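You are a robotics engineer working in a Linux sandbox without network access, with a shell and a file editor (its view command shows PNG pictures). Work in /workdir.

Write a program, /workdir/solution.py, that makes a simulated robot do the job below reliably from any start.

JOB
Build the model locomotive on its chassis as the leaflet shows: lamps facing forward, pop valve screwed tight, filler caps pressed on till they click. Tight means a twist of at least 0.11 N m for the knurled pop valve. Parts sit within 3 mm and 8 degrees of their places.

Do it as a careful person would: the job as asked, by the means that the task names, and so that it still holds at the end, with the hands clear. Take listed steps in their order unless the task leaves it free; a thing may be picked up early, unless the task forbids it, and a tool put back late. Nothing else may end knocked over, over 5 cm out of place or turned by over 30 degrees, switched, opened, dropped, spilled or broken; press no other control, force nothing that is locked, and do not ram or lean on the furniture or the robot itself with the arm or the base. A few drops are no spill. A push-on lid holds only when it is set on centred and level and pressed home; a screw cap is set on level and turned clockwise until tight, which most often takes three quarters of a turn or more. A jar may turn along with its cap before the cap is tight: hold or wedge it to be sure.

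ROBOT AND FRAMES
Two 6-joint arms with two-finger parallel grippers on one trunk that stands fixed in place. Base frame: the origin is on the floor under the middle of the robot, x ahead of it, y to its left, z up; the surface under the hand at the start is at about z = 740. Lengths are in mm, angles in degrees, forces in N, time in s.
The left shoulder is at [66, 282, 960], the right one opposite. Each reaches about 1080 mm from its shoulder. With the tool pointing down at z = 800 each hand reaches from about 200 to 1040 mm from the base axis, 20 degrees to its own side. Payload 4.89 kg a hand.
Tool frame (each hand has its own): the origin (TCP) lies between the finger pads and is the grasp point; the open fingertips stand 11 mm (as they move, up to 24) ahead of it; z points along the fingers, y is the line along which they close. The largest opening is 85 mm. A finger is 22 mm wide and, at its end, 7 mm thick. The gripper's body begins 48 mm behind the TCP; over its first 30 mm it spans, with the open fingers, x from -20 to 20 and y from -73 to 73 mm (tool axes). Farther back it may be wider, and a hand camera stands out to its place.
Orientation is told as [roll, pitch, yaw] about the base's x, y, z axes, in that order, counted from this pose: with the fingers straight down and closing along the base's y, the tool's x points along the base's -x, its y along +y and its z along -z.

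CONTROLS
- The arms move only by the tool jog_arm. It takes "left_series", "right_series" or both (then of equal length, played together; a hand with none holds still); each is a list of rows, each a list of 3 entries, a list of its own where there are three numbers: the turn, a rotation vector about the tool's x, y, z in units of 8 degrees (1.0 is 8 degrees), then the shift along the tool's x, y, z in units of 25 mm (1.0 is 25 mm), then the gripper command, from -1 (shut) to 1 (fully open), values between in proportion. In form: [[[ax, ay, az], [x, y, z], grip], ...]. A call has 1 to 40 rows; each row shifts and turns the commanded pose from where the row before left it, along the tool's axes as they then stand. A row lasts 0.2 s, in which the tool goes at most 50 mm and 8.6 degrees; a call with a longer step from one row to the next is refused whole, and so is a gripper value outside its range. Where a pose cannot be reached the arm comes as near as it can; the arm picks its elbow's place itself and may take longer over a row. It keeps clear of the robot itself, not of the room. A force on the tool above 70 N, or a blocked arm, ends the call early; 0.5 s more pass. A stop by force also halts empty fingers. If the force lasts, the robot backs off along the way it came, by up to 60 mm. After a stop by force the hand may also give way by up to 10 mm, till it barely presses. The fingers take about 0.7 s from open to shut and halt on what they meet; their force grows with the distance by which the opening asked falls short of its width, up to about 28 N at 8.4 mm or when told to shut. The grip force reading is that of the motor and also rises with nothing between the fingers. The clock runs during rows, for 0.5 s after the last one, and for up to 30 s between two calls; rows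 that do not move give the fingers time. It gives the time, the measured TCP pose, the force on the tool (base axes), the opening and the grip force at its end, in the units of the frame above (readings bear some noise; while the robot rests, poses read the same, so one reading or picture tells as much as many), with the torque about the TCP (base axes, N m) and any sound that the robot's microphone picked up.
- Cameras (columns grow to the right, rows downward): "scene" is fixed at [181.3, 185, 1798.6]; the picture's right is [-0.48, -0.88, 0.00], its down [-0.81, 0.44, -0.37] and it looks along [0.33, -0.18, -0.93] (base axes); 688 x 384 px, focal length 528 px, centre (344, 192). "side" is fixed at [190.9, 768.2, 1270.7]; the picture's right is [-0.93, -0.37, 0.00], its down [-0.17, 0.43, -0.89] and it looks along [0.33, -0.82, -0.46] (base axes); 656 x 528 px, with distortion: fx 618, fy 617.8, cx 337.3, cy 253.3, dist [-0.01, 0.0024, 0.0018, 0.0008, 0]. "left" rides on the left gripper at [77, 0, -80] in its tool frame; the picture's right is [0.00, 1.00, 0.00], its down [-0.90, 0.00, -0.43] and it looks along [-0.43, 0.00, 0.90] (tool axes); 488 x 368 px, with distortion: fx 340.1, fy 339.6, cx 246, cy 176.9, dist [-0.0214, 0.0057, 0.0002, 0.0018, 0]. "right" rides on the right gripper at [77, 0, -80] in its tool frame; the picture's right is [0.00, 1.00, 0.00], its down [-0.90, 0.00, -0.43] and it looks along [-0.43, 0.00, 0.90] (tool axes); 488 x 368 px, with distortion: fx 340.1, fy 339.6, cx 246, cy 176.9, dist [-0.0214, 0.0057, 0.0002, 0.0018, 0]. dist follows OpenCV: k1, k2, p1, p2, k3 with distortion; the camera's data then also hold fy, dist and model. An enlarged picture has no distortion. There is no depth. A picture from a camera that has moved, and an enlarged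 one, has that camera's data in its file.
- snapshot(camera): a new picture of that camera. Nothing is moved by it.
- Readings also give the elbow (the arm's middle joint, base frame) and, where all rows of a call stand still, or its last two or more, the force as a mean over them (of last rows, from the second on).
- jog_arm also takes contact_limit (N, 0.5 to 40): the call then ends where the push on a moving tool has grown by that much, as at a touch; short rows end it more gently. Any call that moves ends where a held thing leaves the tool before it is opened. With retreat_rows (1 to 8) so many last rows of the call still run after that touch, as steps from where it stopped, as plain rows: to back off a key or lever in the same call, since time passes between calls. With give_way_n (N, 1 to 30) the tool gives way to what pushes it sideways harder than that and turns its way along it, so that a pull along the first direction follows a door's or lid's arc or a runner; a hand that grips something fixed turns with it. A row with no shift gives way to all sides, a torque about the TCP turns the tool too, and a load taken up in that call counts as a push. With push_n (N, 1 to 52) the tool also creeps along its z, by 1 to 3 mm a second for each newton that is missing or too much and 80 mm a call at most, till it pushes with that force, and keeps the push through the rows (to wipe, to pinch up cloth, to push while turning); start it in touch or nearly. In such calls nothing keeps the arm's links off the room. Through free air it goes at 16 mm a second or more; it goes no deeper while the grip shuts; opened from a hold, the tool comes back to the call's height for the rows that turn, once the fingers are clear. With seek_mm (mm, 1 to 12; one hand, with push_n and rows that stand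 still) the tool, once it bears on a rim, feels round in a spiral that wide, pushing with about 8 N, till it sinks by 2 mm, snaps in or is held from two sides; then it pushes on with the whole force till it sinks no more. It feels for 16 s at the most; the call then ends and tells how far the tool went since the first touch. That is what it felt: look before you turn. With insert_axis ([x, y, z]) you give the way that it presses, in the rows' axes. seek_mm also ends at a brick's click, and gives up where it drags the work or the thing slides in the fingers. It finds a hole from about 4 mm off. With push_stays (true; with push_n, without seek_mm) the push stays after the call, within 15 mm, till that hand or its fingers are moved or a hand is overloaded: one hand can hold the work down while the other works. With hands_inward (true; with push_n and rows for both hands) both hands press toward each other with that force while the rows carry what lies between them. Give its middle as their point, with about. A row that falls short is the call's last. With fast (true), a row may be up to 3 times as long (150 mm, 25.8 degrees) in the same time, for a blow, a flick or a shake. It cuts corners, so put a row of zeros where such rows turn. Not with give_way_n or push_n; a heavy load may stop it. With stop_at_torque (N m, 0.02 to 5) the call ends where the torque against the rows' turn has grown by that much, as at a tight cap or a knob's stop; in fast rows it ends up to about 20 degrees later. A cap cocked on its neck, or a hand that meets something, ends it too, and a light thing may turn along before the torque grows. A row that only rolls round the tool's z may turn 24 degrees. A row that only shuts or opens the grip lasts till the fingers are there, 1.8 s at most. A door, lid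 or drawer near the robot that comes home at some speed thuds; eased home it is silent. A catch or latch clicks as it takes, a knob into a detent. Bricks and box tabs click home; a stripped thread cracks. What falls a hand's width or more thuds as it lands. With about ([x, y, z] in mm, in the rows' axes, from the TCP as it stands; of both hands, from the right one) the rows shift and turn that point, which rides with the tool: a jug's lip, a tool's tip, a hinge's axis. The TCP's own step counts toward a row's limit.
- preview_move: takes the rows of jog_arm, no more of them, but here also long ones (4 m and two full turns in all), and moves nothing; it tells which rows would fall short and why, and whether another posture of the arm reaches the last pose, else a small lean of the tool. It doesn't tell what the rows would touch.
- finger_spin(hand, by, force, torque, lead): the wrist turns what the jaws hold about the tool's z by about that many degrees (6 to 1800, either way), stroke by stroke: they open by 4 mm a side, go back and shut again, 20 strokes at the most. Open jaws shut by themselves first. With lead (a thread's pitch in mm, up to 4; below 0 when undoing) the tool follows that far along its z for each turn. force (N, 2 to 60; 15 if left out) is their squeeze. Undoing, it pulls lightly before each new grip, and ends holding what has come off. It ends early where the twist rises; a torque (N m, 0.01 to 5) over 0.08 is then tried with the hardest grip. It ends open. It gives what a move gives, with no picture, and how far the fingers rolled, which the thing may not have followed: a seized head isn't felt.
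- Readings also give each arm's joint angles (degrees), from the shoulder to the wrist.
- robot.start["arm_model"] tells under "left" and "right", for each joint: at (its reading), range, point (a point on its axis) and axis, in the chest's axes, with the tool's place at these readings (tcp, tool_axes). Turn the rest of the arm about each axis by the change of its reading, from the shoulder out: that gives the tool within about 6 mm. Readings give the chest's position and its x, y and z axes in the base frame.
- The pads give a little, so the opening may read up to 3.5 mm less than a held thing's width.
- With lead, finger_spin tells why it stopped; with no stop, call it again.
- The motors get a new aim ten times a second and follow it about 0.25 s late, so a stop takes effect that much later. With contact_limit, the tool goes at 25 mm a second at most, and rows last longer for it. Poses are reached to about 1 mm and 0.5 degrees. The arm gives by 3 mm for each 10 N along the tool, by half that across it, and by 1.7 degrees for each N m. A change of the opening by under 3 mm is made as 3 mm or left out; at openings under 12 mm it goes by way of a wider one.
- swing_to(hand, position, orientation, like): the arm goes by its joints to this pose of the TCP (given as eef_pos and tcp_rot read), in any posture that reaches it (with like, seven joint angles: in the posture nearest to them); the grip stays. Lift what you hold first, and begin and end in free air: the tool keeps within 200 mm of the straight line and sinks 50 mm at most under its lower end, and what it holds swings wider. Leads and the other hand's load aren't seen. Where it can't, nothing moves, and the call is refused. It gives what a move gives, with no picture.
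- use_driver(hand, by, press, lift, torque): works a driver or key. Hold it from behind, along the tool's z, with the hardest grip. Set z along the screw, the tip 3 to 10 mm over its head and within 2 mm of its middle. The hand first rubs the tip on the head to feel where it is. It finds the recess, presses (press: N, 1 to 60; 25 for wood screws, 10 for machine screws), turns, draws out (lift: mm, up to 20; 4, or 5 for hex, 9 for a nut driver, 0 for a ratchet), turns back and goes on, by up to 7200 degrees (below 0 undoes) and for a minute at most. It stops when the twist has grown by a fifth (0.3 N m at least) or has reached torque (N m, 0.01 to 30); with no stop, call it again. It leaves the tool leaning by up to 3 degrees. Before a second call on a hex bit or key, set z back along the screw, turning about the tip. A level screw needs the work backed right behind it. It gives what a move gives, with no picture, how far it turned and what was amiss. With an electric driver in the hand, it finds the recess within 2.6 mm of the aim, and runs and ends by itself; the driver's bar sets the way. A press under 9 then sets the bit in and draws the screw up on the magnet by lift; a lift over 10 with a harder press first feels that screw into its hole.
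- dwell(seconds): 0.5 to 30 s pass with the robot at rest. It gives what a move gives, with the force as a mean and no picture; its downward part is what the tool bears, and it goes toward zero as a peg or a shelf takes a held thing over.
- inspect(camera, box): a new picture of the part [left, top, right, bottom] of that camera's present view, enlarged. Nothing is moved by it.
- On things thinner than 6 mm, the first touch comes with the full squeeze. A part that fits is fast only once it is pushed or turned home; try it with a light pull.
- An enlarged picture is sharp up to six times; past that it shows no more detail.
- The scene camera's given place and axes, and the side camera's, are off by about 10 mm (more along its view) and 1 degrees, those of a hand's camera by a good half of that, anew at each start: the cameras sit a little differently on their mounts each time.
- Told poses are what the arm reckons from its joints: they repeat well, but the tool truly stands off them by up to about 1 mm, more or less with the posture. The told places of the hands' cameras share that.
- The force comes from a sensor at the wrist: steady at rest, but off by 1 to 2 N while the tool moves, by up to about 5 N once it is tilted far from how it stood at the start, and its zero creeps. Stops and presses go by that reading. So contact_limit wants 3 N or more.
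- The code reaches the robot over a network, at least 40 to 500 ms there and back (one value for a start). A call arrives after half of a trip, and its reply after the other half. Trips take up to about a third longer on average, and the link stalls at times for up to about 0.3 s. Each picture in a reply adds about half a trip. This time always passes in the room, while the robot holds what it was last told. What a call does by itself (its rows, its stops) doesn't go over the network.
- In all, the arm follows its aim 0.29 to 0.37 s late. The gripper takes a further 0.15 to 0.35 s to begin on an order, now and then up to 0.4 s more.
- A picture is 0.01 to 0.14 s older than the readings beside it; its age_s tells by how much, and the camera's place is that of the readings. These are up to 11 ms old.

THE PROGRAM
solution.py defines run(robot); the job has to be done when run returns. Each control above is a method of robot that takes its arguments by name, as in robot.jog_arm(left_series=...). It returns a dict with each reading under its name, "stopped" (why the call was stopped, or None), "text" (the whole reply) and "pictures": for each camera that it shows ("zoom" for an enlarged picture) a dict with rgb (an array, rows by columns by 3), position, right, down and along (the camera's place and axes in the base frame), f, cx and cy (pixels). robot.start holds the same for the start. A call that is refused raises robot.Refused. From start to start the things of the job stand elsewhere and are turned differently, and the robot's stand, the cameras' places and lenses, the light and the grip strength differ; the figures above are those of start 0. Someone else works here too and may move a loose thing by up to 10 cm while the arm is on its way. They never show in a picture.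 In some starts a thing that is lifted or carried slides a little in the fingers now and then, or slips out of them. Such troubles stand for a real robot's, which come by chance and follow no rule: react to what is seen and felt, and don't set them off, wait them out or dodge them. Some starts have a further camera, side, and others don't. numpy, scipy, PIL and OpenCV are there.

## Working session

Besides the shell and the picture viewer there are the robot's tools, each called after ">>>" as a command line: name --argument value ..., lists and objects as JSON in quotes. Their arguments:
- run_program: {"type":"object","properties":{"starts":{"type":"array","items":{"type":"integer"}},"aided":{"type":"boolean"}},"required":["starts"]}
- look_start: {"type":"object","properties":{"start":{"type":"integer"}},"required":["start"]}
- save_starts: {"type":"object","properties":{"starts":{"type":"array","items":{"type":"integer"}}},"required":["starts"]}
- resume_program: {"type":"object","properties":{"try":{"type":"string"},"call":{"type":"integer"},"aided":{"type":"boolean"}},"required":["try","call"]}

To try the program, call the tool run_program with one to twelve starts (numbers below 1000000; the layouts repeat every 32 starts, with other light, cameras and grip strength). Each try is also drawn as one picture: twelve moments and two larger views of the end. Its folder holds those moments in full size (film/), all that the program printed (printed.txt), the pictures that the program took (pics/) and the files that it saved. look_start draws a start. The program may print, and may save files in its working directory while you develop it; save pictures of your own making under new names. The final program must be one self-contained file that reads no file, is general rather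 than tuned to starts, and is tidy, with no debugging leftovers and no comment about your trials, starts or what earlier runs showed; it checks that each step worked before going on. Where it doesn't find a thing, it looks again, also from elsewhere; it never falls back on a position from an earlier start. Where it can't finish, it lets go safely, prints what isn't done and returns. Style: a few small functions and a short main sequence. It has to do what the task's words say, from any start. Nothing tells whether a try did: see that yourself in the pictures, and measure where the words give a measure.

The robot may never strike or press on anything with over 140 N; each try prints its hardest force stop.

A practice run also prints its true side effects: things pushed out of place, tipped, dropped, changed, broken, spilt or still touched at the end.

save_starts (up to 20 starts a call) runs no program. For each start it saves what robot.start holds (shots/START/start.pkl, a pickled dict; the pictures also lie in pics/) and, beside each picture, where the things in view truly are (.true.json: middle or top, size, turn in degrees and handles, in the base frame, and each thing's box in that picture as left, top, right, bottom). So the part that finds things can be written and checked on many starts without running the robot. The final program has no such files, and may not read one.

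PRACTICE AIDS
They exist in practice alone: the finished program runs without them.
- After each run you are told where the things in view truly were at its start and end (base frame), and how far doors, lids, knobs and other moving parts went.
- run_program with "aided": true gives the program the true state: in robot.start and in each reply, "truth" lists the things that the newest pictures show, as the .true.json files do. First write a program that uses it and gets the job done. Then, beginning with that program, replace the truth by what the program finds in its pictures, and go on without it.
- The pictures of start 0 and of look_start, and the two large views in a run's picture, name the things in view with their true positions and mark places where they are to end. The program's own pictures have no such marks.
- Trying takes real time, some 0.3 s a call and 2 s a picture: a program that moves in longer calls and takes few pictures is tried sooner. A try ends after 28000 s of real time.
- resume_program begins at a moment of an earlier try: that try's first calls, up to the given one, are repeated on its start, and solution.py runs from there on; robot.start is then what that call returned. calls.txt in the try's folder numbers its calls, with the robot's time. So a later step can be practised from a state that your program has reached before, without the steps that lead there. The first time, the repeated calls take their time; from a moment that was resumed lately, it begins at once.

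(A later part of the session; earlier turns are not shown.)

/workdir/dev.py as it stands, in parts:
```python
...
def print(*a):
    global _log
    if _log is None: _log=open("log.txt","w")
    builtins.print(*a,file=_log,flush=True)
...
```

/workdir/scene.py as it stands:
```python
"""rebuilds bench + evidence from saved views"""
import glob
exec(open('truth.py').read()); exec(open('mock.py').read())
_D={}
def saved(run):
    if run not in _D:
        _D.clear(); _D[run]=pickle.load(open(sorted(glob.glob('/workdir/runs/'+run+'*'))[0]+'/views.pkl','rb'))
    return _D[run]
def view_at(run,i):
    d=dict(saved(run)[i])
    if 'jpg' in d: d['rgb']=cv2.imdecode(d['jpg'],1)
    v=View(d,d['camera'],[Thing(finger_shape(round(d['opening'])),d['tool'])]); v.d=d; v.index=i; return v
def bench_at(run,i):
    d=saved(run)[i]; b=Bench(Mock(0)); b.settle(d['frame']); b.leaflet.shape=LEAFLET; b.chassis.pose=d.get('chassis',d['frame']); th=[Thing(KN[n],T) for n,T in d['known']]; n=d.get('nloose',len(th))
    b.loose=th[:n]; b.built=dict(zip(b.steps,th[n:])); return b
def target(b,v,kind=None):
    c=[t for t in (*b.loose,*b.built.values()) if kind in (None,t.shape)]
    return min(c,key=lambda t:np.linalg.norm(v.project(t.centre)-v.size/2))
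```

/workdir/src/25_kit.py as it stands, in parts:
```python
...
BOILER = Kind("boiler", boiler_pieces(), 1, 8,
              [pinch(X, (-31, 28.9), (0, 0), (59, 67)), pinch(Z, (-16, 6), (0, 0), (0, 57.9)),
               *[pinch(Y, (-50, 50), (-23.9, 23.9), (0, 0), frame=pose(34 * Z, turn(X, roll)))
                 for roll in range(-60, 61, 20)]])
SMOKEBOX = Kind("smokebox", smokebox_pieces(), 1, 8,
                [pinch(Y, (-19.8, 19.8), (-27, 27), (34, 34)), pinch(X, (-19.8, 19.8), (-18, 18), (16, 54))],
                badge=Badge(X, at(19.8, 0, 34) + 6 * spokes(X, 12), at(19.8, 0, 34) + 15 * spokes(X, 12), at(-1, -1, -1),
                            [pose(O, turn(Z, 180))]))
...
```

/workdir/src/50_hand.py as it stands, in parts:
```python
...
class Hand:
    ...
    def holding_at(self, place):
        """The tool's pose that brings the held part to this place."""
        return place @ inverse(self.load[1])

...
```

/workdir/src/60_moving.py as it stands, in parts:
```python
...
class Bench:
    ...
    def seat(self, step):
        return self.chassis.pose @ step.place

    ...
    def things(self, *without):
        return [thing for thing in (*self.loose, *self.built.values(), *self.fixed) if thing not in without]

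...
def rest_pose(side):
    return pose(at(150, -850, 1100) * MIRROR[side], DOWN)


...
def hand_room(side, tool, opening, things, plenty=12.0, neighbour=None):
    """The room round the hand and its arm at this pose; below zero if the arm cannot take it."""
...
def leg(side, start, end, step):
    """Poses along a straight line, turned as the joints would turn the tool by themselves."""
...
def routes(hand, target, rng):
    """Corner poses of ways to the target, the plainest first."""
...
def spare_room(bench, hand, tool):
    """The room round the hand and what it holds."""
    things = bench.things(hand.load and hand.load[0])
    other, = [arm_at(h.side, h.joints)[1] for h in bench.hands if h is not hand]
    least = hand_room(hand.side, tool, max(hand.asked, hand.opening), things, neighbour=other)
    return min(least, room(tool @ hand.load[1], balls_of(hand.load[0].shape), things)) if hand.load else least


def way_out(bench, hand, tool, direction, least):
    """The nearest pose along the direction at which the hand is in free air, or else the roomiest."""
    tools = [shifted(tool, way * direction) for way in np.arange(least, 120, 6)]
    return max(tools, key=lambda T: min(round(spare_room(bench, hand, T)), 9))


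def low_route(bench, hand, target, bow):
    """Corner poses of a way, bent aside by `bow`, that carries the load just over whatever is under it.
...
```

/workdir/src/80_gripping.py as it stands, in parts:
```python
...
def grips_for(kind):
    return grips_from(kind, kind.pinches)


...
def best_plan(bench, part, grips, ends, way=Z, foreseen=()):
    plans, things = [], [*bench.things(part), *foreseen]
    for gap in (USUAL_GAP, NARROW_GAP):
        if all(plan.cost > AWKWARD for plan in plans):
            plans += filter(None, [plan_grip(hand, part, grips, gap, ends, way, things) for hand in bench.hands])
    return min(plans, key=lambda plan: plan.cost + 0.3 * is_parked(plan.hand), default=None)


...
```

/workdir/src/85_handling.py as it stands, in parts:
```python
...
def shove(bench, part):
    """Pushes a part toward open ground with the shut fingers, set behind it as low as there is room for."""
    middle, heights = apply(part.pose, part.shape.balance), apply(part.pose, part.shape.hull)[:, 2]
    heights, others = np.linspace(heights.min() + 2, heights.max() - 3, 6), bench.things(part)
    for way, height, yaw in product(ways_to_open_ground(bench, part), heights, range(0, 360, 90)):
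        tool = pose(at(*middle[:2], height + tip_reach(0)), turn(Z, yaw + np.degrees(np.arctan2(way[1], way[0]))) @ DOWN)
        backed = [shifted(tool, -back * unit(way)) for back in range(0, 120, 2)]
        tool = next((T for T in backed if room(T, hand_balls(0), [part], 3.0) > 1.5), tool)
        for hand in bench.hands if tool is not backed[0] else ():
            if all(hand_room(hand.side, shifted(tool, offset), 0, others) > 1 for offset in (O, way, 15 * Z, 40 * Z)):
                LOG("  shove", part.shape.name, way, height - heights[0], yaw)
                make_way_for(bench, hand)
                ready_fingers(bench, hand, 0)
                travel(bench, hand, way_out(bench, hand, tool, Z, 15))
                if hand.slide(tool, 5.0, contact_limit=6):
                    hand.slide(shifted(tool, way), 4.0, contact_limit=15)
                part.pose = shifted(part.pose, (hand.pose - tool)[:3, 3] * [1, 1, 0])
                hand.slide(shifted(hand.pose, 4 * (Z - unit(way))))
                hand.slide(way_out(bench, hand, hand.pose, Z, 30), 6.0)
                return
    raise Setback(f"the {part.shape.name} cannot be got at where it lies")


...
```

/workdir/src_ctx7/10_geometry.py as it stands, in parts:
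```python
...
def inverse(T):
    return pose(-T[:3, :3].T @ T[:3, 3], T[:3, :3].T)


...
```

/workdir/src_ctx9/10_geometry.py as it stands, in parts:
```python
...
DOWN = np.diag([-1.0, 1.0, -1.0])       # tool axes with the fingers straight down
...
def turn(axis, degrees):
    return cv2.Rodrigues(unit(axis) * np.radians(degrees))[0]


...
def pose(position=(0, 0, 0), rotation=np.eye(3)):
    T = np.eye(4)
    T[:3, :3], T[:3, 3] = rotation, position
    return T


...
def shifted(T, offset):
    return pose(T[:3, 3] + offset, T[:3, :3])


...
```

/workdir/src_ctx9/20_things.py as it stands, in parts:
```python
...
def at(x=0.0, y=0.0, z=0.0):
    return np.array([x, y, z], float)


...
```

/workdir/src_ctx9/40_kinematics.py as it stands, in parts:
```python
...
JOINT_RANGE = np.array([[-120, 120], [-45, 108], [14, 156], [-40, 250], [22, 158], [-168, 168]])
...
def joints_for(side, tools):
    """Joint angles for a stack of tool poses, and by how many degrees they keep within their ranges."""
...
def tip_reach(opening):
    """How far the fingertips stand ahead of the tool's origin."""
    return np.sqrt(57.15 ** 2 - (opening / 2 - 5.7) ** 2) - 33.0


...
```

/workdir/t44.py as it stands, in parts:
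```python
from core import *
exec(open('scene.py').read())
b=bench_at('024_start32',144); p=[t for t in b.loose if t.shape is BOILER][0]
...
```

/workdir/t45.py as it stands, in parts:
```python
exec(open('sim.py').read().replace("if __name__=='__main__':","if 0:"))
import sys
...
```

```bash
cd /workdir; export OMP_NUM_THREADS=1 OPENBLAS_NUM_THREADS=1 DEVLOG=/tmp/x.log; sed -i 's/np.linspace(heights.min() + 2, heights.max() - 3, 6)/heights.min() + np.linspace(2, 0.75 * np.ptp(heights), 5)/' src/85_handling.py; cat mock.py | head -50; cat > t46.py <<'E'
from core import *
exec(open('scene.py').read())
def why(b,hand,target,n=60):
    ends=[(hand.pose,spare_room(b,hand,hand.pose)),(target,max(spare_room(b,hand,target),2.))]; print('ends',[e[1] for e in ends],joints_for(hand.side,hand.pose),joints_for(hand.side,target))
    low=[low_route(b,hand,target,bow)[1] for bow in (0,-.15,.15,-.35,.35) if hand.load]
    for i,corners in enumerate([*low,*islice(routes(hand,target,b.rng),n)]):
        pairs=[(a,c) for a,c in zip([hand.pose,*corners],corners) if c is target or not np.allclose(a,c)]
        tools=np.array([hand.pose]+[t for a,c in pairs for t in leg(hand.side,a,c,12.)])
        j,m=joints_for(hand.side,tools); r=np.array([spare_room(b,hand,t) for t in tools[::3]])
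        k=m.argmin(); print(i,len(corners),'jump %.0f margin %.1f at %d/%d joint %d'%(np.abs(np.diff(j,axis=0)).max(),m.min(),k,len(m),np.minimum(j[k]-JOINT_RANGE[:,0],JOINT_RANGE[:,1]-j[k]).argmin()),'room %.1f at %d'%(r.min(),3*r.argmin()))
def put(b,side,T,opening):
    for h in b.hands: h.pose=rest_pose(h.side)
    h=[h for h in b.hands if h.side==side][0]; h.pose=T; h.opening=h.asked=opening; return h
if __name__=='__main__':
    b=bench_at('025_start68',45); p=[t for t in b.loose if t.shape is BOILER][0]
    for yaw in range(0,360,30):
        T=pose(at(466,411,800+tip_reach(0)+30),turn(Z,yaw)@DOWN)
        if hand_room('right',T,0,b.things())>2: break
    h=put(b,'right',T,0); print(yaw); why(b,h,rest_pose('right'),50)
E
python3 t46.py | awk 'NR<4 || NR%3==0' | cut -c1-200
```

```text
"""kinematic stand-in for the robot, for testing planners offline"""
class Mock:
    class Refused(Exception): pass
    def __init__(s,n):
        s.start=pickle.load(open(f'/workdir/shots/{n}/start.pkl','rb')); s.st={k:v for k,v in s.start.items() if k not in('pictures','arm_model')}; s.held={}; s.calls=0; s.rows=0
        s.T={h:pose(s.st[h+'_eef_pos'],Rotation.from_euler('xyz',s.st[h+'_tcp_rot'],degrees=True).as_matrix()@DOWN) for h in MIRROR}
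    def preview_move(s,**k): return {'text':'every row is in reach'}
    def jog_arm(s,**k):
        s.calls+=1
        for h in MIRROR:
            for r,t,g in k.get(h+'_series',[]):
                assert np.linalg.norm(r)*8<=8.6 and np.linalg.norm(t)*25<=50,(r,t)
                s.T[h]=s.T[h]@pose(np.array(t)*25,Rotation.from_rotvec(np.array(r)*8,degrees=True).as_matrix()); s.st[h+'_opening']=max(85*(g+1)/2,s.held.get(h,0)); s.rows+=1
            s.st[h+'_eef_pos']=s.T[h][:3,3].tolist(); s.st[h+'_tcp_rot']=Rotation.from_matrix(s.T[h][:3,:3]@DOWN).as_euler('xyz',degrees=True).tolist()
        s.st['text']=''; s.st['stopped']=None
        return dict(s.st)
330
ends [-20.0, np.float64(12.0)] (array([55.63, 80.54,  0.  , 80.54, 90.  , 85.63]), np.float64(-14.0)) (array([-95.94,  -9.74, 105.14,  95.4 ,  90.  , -95.94]), np.float64(24.062212995929713))
0 1 jump 13 margin -14.0 at 0/112 joint 2 room -20.0 at 0
3 3 jump 12 margin -14.0 at 0/137 joint 2 room -20.0 at 0
6 3 jump 11 margin -14.0 at 0/157 joint 2 room -20.0 at 0
9 3 jump 13 margin -14.0 at 0/126 joint 2 room -20.0 at 0
12 3 jump 11 margin -14.0 at 0/138 joint 2 room -20.0 at 0
15 4 jump 14 margin -14.0 at 0/143 joint 2 room -20.0 at 0
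18 4 jump 10 margin -14.0 at 0/158 joint 2 room -20.0 at 0
21 4 jump 11 margin -14.0 at 0/129 joint 2 room -20.0 at 0
24 4 jump 15 margin -14.0 at 0/154 joint 2 room -20.0 at 0
27 4 jump 11 margin -14.0 at 0/136 joint 2 room -20.0 at 0
30 4 jump 12 margin -14.0 at 0/147 joint 2 room -20.0 at 0
33 4 jump 17 margin -14.0 at 0/179 joint 2 room -20.0 at 0
36 4 jump 15 margin -14.0 at 0/132 joint 2 room -20.0 at 0
39 4 jump 15 margin -14.0 at 0/172 joint 2 room -20.0 at 0
42 5 jump 8 margin -14.0 at 0/131 joint 2 room -20.0 at 0
45 5 jump 8 margin -14.0 at 0/123 joint 2 room -20.0 at 0
48 5 jump 11 margin -14.0 at 0/132 joint 2 room -20.0 at 0
```

```bash
cd /workdir; export OMP_NUM_THREADS=1 OPENBLAS_NUM_THREADS=1 DEVLOG=/tmp/x.log; cat > t47.py <<'E'
exec(open('t46.py').read().replace("__name__=='__main__'","0"))
b=bench_at('024_start39',134); p=[t for t in b.loose if t.shape is SMOKEBOX][0]; step=[s for s in b.steps if s.kind is SMOKEBOX][0]
for h in b.hands: h.pose=rest_pose(h.side)
b.hands[0].pose=saved('024_start39')[134]['tool']
goal=b.seat(step); plan=best_plan(b,p,grips_for(SMOKEBOX),goal@SMOKEBOX.twins,Z); print(plan.cost,plan.hand.side,plan.grip[:3,3])
h=put(b,plan.hand.side,plan.start@plan.grip,plan.width); h.load=(p,inverse(plan.grip))
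h.pose=way_out(b,h,h.pose,Z,12)
tg=shifted(way_out(b,h,h.holding_at(plan.end),Z,16),6*Z)
why(b,h,tg,50)
E
python3 t47.py | awk 'NR<9 || NR%3==0' | cut -c1-260
```

```text
2.137735018070029 right [ 5.56  0.   28.3 ]
ends [np.float64(12.0), np.float64(12.0)] (array([  9.88,  75.54,  22.67, 107.77,  85.85, 157.44]), np.float64(8.673684866494607)) (array([15.6 , 68.17, 13.92, 77.14, 81.3 , 60.19]), np.float64(-0.08015286315710846))
0 22 jump 3 margin -0.2 at 42/46 joint 2 room 12.0 at 0
1 22 jump 10 margin -14.0 at 11/109 joint 2 room -20.0 at 9
2 22 jump 3 margin -0.1 at 45/46 joint 2 room 12.0 at 0
3 22 jump 10 margin -14.0 at 10/125 joint 2 room -20.0 at 9
4 22 jump 3 margin -0.1 at 46/47 joint 2 room 12.0 at 0
5 1 jump 3 margin -0.1 at 33/34 joint 2 room 10.8 at 15
6 3 jump 5 margin -14.0 at 11/47 joint 2 room -20.0 at 9
9 3 jump 6 margin -14.0 at 11/57 joint 2 room -20.0 at 9
12 3 jump 10 margin -14.0 at 10/83 joint 2 room -20.0 at 9
15 3 jump 9 margin -14.0 at 27/50 joint 2 room -20.0 at 24
18 3 jump 9 margin -14.0 at 16/84 joint 2 room -20.0 at 15
21 4 jump 14 margin -14.0 at 11/142 joint 2 room -20.0 at 9
24 4 jump 12 margin -14.0 at 10/158 joint 2 room -20.0 at 9
27 4 jump 17 margin -14.0 at 125/135 joint 2 room -20.0 at 126
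30 4 jump 14 margin -14.0 at 128/147 joint 2 room -20.0 at 129
33 4 jump 14 margin -14.0 at 11/96 joint 2 room -20.0 at 9
36 4 jump 14 margin -14.0 at 10/110 joint 2 room -20.0 at 9
39 4 jump 11 margin -14.0 at 84/90 joint 2 room -20.0 at 84
42 4 jump 12 margin -14.0 at 90/111 joint 2 room -20.0 at 15
45 5 jump 13 margin -14.0 at 86/96 joint 2 room -20.0 at 87
48 5 jump 12 margin -14.0 at 71/81 joint 2 room -20.0 at 72
51 5 jump 10 margin -14.0 at 208/220 joint 2 room -20.0 at 114
54 5 jump 9 margin -14.0 at 50/67 joint 2 room -20.0 at 51
```

```bash
cd /workdir && wc -l src/*.py && cat build.py && cat src/60_moving.py
```

```text
    10 src/00_head.py
   216 src/10_geometry.py
   112 src/20_things.py
   108 src/25_kit.py
   126 src/30_vision.py
   202 src/35_colours.py
    89 src/40_kinematics.py
   115 src/50_hand.py
   240 src/60_moving.py
   126 src/70_looking.py
   213 src/72_finding.py
   272 src/80_gripping.py
   213 src/85_handling.py
   253 src/90_building.py
  2295 total
"""python3 build.py [extra dev files...] : joins src/*.py into solution.py; with extras it is a dev build that logs"""
import sys,glob,re
def core(): return "\n\n".join(open(f).read() for f in sorted(glob.glob('/workdir/src/*.py')))
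if __name__=='__main__':
    s=core()
    if len(sys.argv)>1:
        s+="\n\n"+open('/workdir/devhooks.py').read()+"".join("\n\n"+open(f).read() for f in sys.argv[1:] if f!='dev')
    else:
        s=re.sub(r'^ *LOG\(.*\n','',s,flags=re.M)
        assert 'LOG' not in s
    compile(s,'solution.py','exec')
    open('/workdir/solution.py','w').write(s); print(len(s.splitlines()),'lines')
# ---------------------------------------------------------------- moving among things

SURROUNDINGS = surroundings()
LEAFLET, LEAFLET_RANGE = (Shape(box(MOTLEY, (-half, half), (-1, 180), (0, 319))) for half in (216, 340))
LEAFLET_FOOT = pose(at(0, 121, TABLE_TOP + 2), turn(X, -32.6))
TRUNK = Thing(Shape(box(MOTLEY, (-200, 190), (-560, 560), (0, 800))), pose())


class Bench:
    """All that is known of the workplace."""

    def __init__(self, robot):
        self.robot = robot
        self.hands = [Hand(robot, side) for side in ("right", "left")]
        self.steps = leaflet_steps()
        self.frame = self.chassis = None            # where the chassis stood at first, and the chassis now
        self.fixed, self.leaflet = [TRUNK], None
        self.loose, self.lost, self.built = [], [], {}
        self.duds = []                              # supposed parts that a close look did not bear out
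        self.moves = 0                              # how often parts were rearranged for the step in hand
        self.begun = None                           # the last step to whose place a part was brought
        self.jostled = False                        # whether the chassis may have been pushed since it was seen
        self.rng = np.random.default_rng(0)

    def settle(self, frame):
        self.frame, self.chassis, self.leaflet = frame, Thing(CHASSIS, frame), Thing(LEAFLET_RANGE, frame @ LEAFLET_FOOT)
        self.fixed = [self.chassis, TRUNK, self.leaflet, *[Thing(thing.shape, frame) for thing in SURROUNDINGS]]

    def move_chassis(self, T):
        motion = T @ inverse(self.chassis.pose)
        for thing in (self.chassis, *self.built.values()):
            thing.pose = motion @ thing.pose

    def seat(self, step):
        return self.chassis.pose @ step.place

    def missing(self, kind):
        """How many parts of this kind are neither built in nor known to lie somewhere."""
        known = sum(part.shape is kind for part in (*self.loose, *self.built.values()))
        return max(sum(step.kind is kind for step in self.steps) - known, 0)

    def lose(self, part):
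        self.loose.remove(part)
        self.lost.append(part)

    def things(self, *without):
        return [thing for thing in (*self.loose, *self.built.values(), *self.fixed) if thing not in without]

    def floor(self, points):
        """The height of the mat or the table under the points."""
        local = apply(inverse(self.frame), points)
        (left, right), (near, far) = MAT_SPANS
        on_mat = (left < local[..., 0]) & (local[..., 0] < right) & (near < local[..., 1]) & (local[..., 1] < far)
        return self.frame[2, 3] + np.where(on_mat, MAT_TOP, TABLE_TOP)


def gaps(T, balls, things, plenty=12.0):
    """How far each of the balls (centre, radius), given in the frame T, is from the nearest of the things."""
    middle, half = (balls[:, :3].max(0) + balls[:, :3].min(0)) / 2, np.ptp(balls[:, :3], axis=0) / 2 + balls[:, 3].max()
    back, least = inverse(T), np.full(len(balls), plenty)
    for thing in things:
        shape, relative = thing.shape, back @ thing.pose
        offset, spread = apply(relative, shape.centre) - middle, np.abs(relative[:3, :3])
        if max(np.max(np.abs(offset) - half - spread @ shape.half),
               np.max(np.abs(offset @ relative[:3, :3]) - shape.half - half @ spread)) < plenty:
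            local = (balls[:, :3] - relative[:3, 3]) @ relative[:3, :3]
            outside = np.abs(local - shape.centre) - shape.half
            near = np.maximum(np.maximum(outside[:, 0], outside[:, 1]), outside[:, 2]) - balls[:, 3] < least
            least[near] = np.minimum(least[near], shape.distance(local[near]) - balls[near, 3])
    return least


def room(T, balls, things, plenty=12.0):
    return gaps(T, balls, things, plenty).min()


@lru_cache(maxsize=None)
def balls_of(shape):
    cloud = np.vstack([shape.hull[::2], shape.cloud[::len(shape.cloud) // 500 + 1]])
    return np.c_[cloud, np.zeros(len(cloud))]


def rest_pose(side):
    return pose(at(150, -850, 1100) * MIRROR[side], DOWN)


@lru_cache(maxsize=None)
def resting_neighbour(side):
    other, = set(MIRROR) - {side}
    return arm_at(other, joints_for(other, rest_pose(other))[0])[1]


def apart(balls, others):
    return (np.linalg.norm(balls[:, None, :3] - others[:, :3], axis=2) - balls[:, 3:] - others[:, 3]).min()


def hand_room(side, tool, opening, things, plenty=12.0, neighbour=None):
    """The room round the hand and its arm at this pose; below zero if the arm cannot take it."""
    joints, margin = joints_for(side, tool)
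    balls = hand_balls(round(opening))
    least = room(tool, balls, things, plenty) if margin > -1 else -20.0
    if least < 0:
        return least
    arm, other = arm_at(side, joints)[1], resting_neighbour(side) if neighbour is None else neighbour
    hand = np.c_[apply(tool, balls[::25, :3]), balls[::25, 3]]
    return min(room(pose(), arm[12:] + [0, 0, 0, 8], things, least), apart(hand, arm[:12]) - 30,
               apart(np.vstack([arm, hand]), other) - 40)


def leg(side, start, end, step):
    """Poses along a straight line, turned as the joints would turn the tool by themselves."""
    first, last = (joints_for(side, T)[0] for T in (start, end))
    count = int(max(np.linalg.norm(end[:3, 3] - start[:3, 3]) / step, np.abs(last - first).max() * 4 / step)) + 1
    tools = [start]
    for share in np.arange(1, count + 1) / count:
        turned_to = arm_at(side, first + share * (last - first))[0][:3, :3] if share < 1 else end[:3, :3]
        tools += between(tools[-1], pose(start[:3, 3] + share * (end[:3, 3] - start[:3, 3]), turned_to), step * 1.2, 8.0)
    return tools[1:]


def routes(hand, target, rng):
    """Corner poses of ways to the target, the plainest first."""
    yield [target]
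    start = hand.pose
    inside, outside = (pose(spot * MIRROR[hand.side], DOWN) for spot in (at(500, -150, 1080), at(470, -560, 1100)))
    for vias in ([], [outside], [inside]):
        for rise in (0, 15, 35, 60, 100, 150, 220):
            top = max(start[2, 3], target[2, 3]) + rise
            yield [shifted(start, (top - start[2, 3]) * Z), *vias, shifted(target, (top - target[2, 3]) * Z), target]
        for way in (40, 90, 150):
            yield [advanced(start, -way), *vias, advanced(target, -way), target]
            yield [shifted(advanced(start, -way), way * Z), *vias, shifted(advanced(target, -way), way * Z), target]
    for _ in range(30):
        hub = inside[:3, 3] + rng.uniform(-1, 1, 3) * [150, 400, 120]
        backed = [shifted(advanced(T, -rng.uniform(0, 60)), rng.uniform(0, 40) * Z) for T in (start, target)]
        drawn = [shifted(T, rng.uniform(0, 0.7) * (hub - T[:3, 3]) + rng.uniform(0, 80) * Z) for T in backed]
        yield [backed[0], *drawn, backed[1], target]


def spare_room(bench, hand, tool):
    """The room round the hand and what it holds."""
    things = bench.things(hand.load and hand.load[0])
    other, = [arm_at(h.side, h.joints)[1] for h in bench.hands if h is not hand]
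    least = hand_room(hand.side, tool, max(hand.asked, hand.opening), things, neighbour=other)
    return min(least, room(tool @ hand.load[1], balls_of(hand.load[0].shape), things)) if hand.load else least


def way_out(bench, hand, tool, direction, least):
    """The nearest pose along the direction at which the hand is in free air, or else the roomiest."""
    tools = [shifted(tool, way * direction) for way in np.arange(least, 120, 6)]
    return max(tools, key=lambda T: min(round(spare_room(bench, hand, T)), 9))


def low_route(bench, hand, target, bow):
    """Corner poses of a way, bent aside by `bow`, that carries the load just over whatever is under it.

    With them comes the harm that a fall on the way might do, which grows with the height and near the mat's rim."""
    def bottom(tool):
        return apply(tool @ hand.load[1], hand.load[0].shape.hull)[:, 2].min() - bench.frame[2, 3] - MAT_TOP

    tools, aside = [hand.pose, *leg(hand.side, hand.pose, target, 20.0)], bow * np.cross(Z, (target - hand.pose)[:3, 3])
    for k, share in enumerate(np.linspace(0, 1, len(tools))):
        tools[k] = shifted(tools[k], np.sin(np.pi * share) * aside + (0 < share < 1) * (25 - bottom(tools[k])) * Z)
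        for _ in range(16 * (0 < share < 1)):
            lack = 11 - spare_room(bench, hand, tools[k])
            if lack <= 0:
                break
            tools[k] = shifted(tools[k], (lack + 5) * Z)
    tools, steps = np.array(tools), np.arange(len(tools))
    tools[:, 2, 3] = (tools[:, 2, 3] - 30 * np.maximum(np.abs(steps - steps[:, None]) - 1, 0)).max(1)
    outward = np.abs((inverse(bench.frame) @ tools @ hand.load[1])[1:, 1, 3] - np.mean(MAT_SPANS[1])) - 110
    lengths = np.linalg.norm(np.diff(tools[:, :3, 3], axis=0), axis=1)
    return np.sum(lengths * [bottom(tool) for tool in tools[1:]] * (1 + np.maximum(outward, 0) / 20)), [*tools, target]


def find_route(bench, hand, target):
    """Legs of a way to the target that keeps clear of everything, or None."""
    ends = [(hand.pose, spare_room(bench, hand, hand.pose)), (target, max(spare_room(bench, hand, target), 2.0))]
    low = [low_route(bench, hand, target, bow) for bow in (0, -0.15, 0.15, -0.35, 0.35) if hand.load]
    low = [corners for _, corners in sorted(low, key=lambda way: way[0])]

    def clear(tool):
        wanted = [gap - 1 + 0.05 * np.linalg.norm((tool - T)[:3, 3]) for T, gap in ends]
        return spare_room(bench, hand, tool) >= min(enough, *wanted)

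    trials = [(7.0, corners) for corners in low]
    trials += [(enough, corners) for enough in (10.0, 5.0, 2.0) for corners in routes(hand, target, bench.rng)]
    for enough, corners in trials:
        pairs = [(a, b) for a, b in zip([hand.pose, *corners], corners) if b is target or not np.allclose(a, b)]
        tools = np.array([hand.pose] + [tool for a, b in pairs for tool in leg(hand.side, a, b, 12.0)])
        joints, margins = joints_for(hand.side, tools)
        smooth = np.abs(np.diff(joints, axis=0)).max(initial=0) < 20 and margins.min() >= min(0, margins[0] - 0.5)
        if (smooth and all(clear(tools[k]) for k in sorted(range(1, len(tools)), key=lambda k: k * 0.618 % 1))
                and hand.reaches(tools[::-(len(tools) // 40 + 1)][::-1])):
            return pairs
    return None


def follow(hand, route):
    tools, heading = [], None
    for start, end in route:
        before, heading = heading, (end - start)[:3, 3]
        if tools and angle_between(before, heading) > 40:
            tools.append(start)             # a pause, or the arm would cut the corner
        tools += leg(hand.side, start, end, 22.0 if hand.load else 36.0)
    stopped = hand.play(tools)["stopped"]
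    if stopped or np.linalg.norm((hand.pose - tools[-1])[:3, 3]) > 12:
        raise Setback(stopped or "the arm fell short")


def travel(bench, hand, target):
    """Takes the hand to the target through free air."""
    route = find_route(bench, hand, target)
    if not route:
        raise Setback("no free way for the hand")
    follow(hand, route)


def ready_fingers(bench, hand, opening):
    """Opens or shuts the empty fingers, after backing off until nothing is in their sweep."""
    def free(tool):
        return all(hand_room(hand.side, tool, width, bench.things()) > 5 for width in np.linspace(hand.opening, opening, 6))

    if not free(hand.pose):
        tools = [shifted(hand.pose, way * direction) for way in range(10, 130, 10) for direction in (-hand.pose[:3, 2], Z)]
        travel(bench, hand, next(filter(free, tools), rest_pose(hand.side)))
    hand.set_fingers(opening)


def is_parked(hand):
    return np.linalg.norm((hand.pose - rest_pose(hand.side))[:3, 3]) < 30


def park(bench, hand):
    if not is_parked(hand):
        travel(bench, hand, rest_pose(hand.side))


def make_way_for(bench, hand):
    park(bench, *[other for other in bench.hands if other is not hand])
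```

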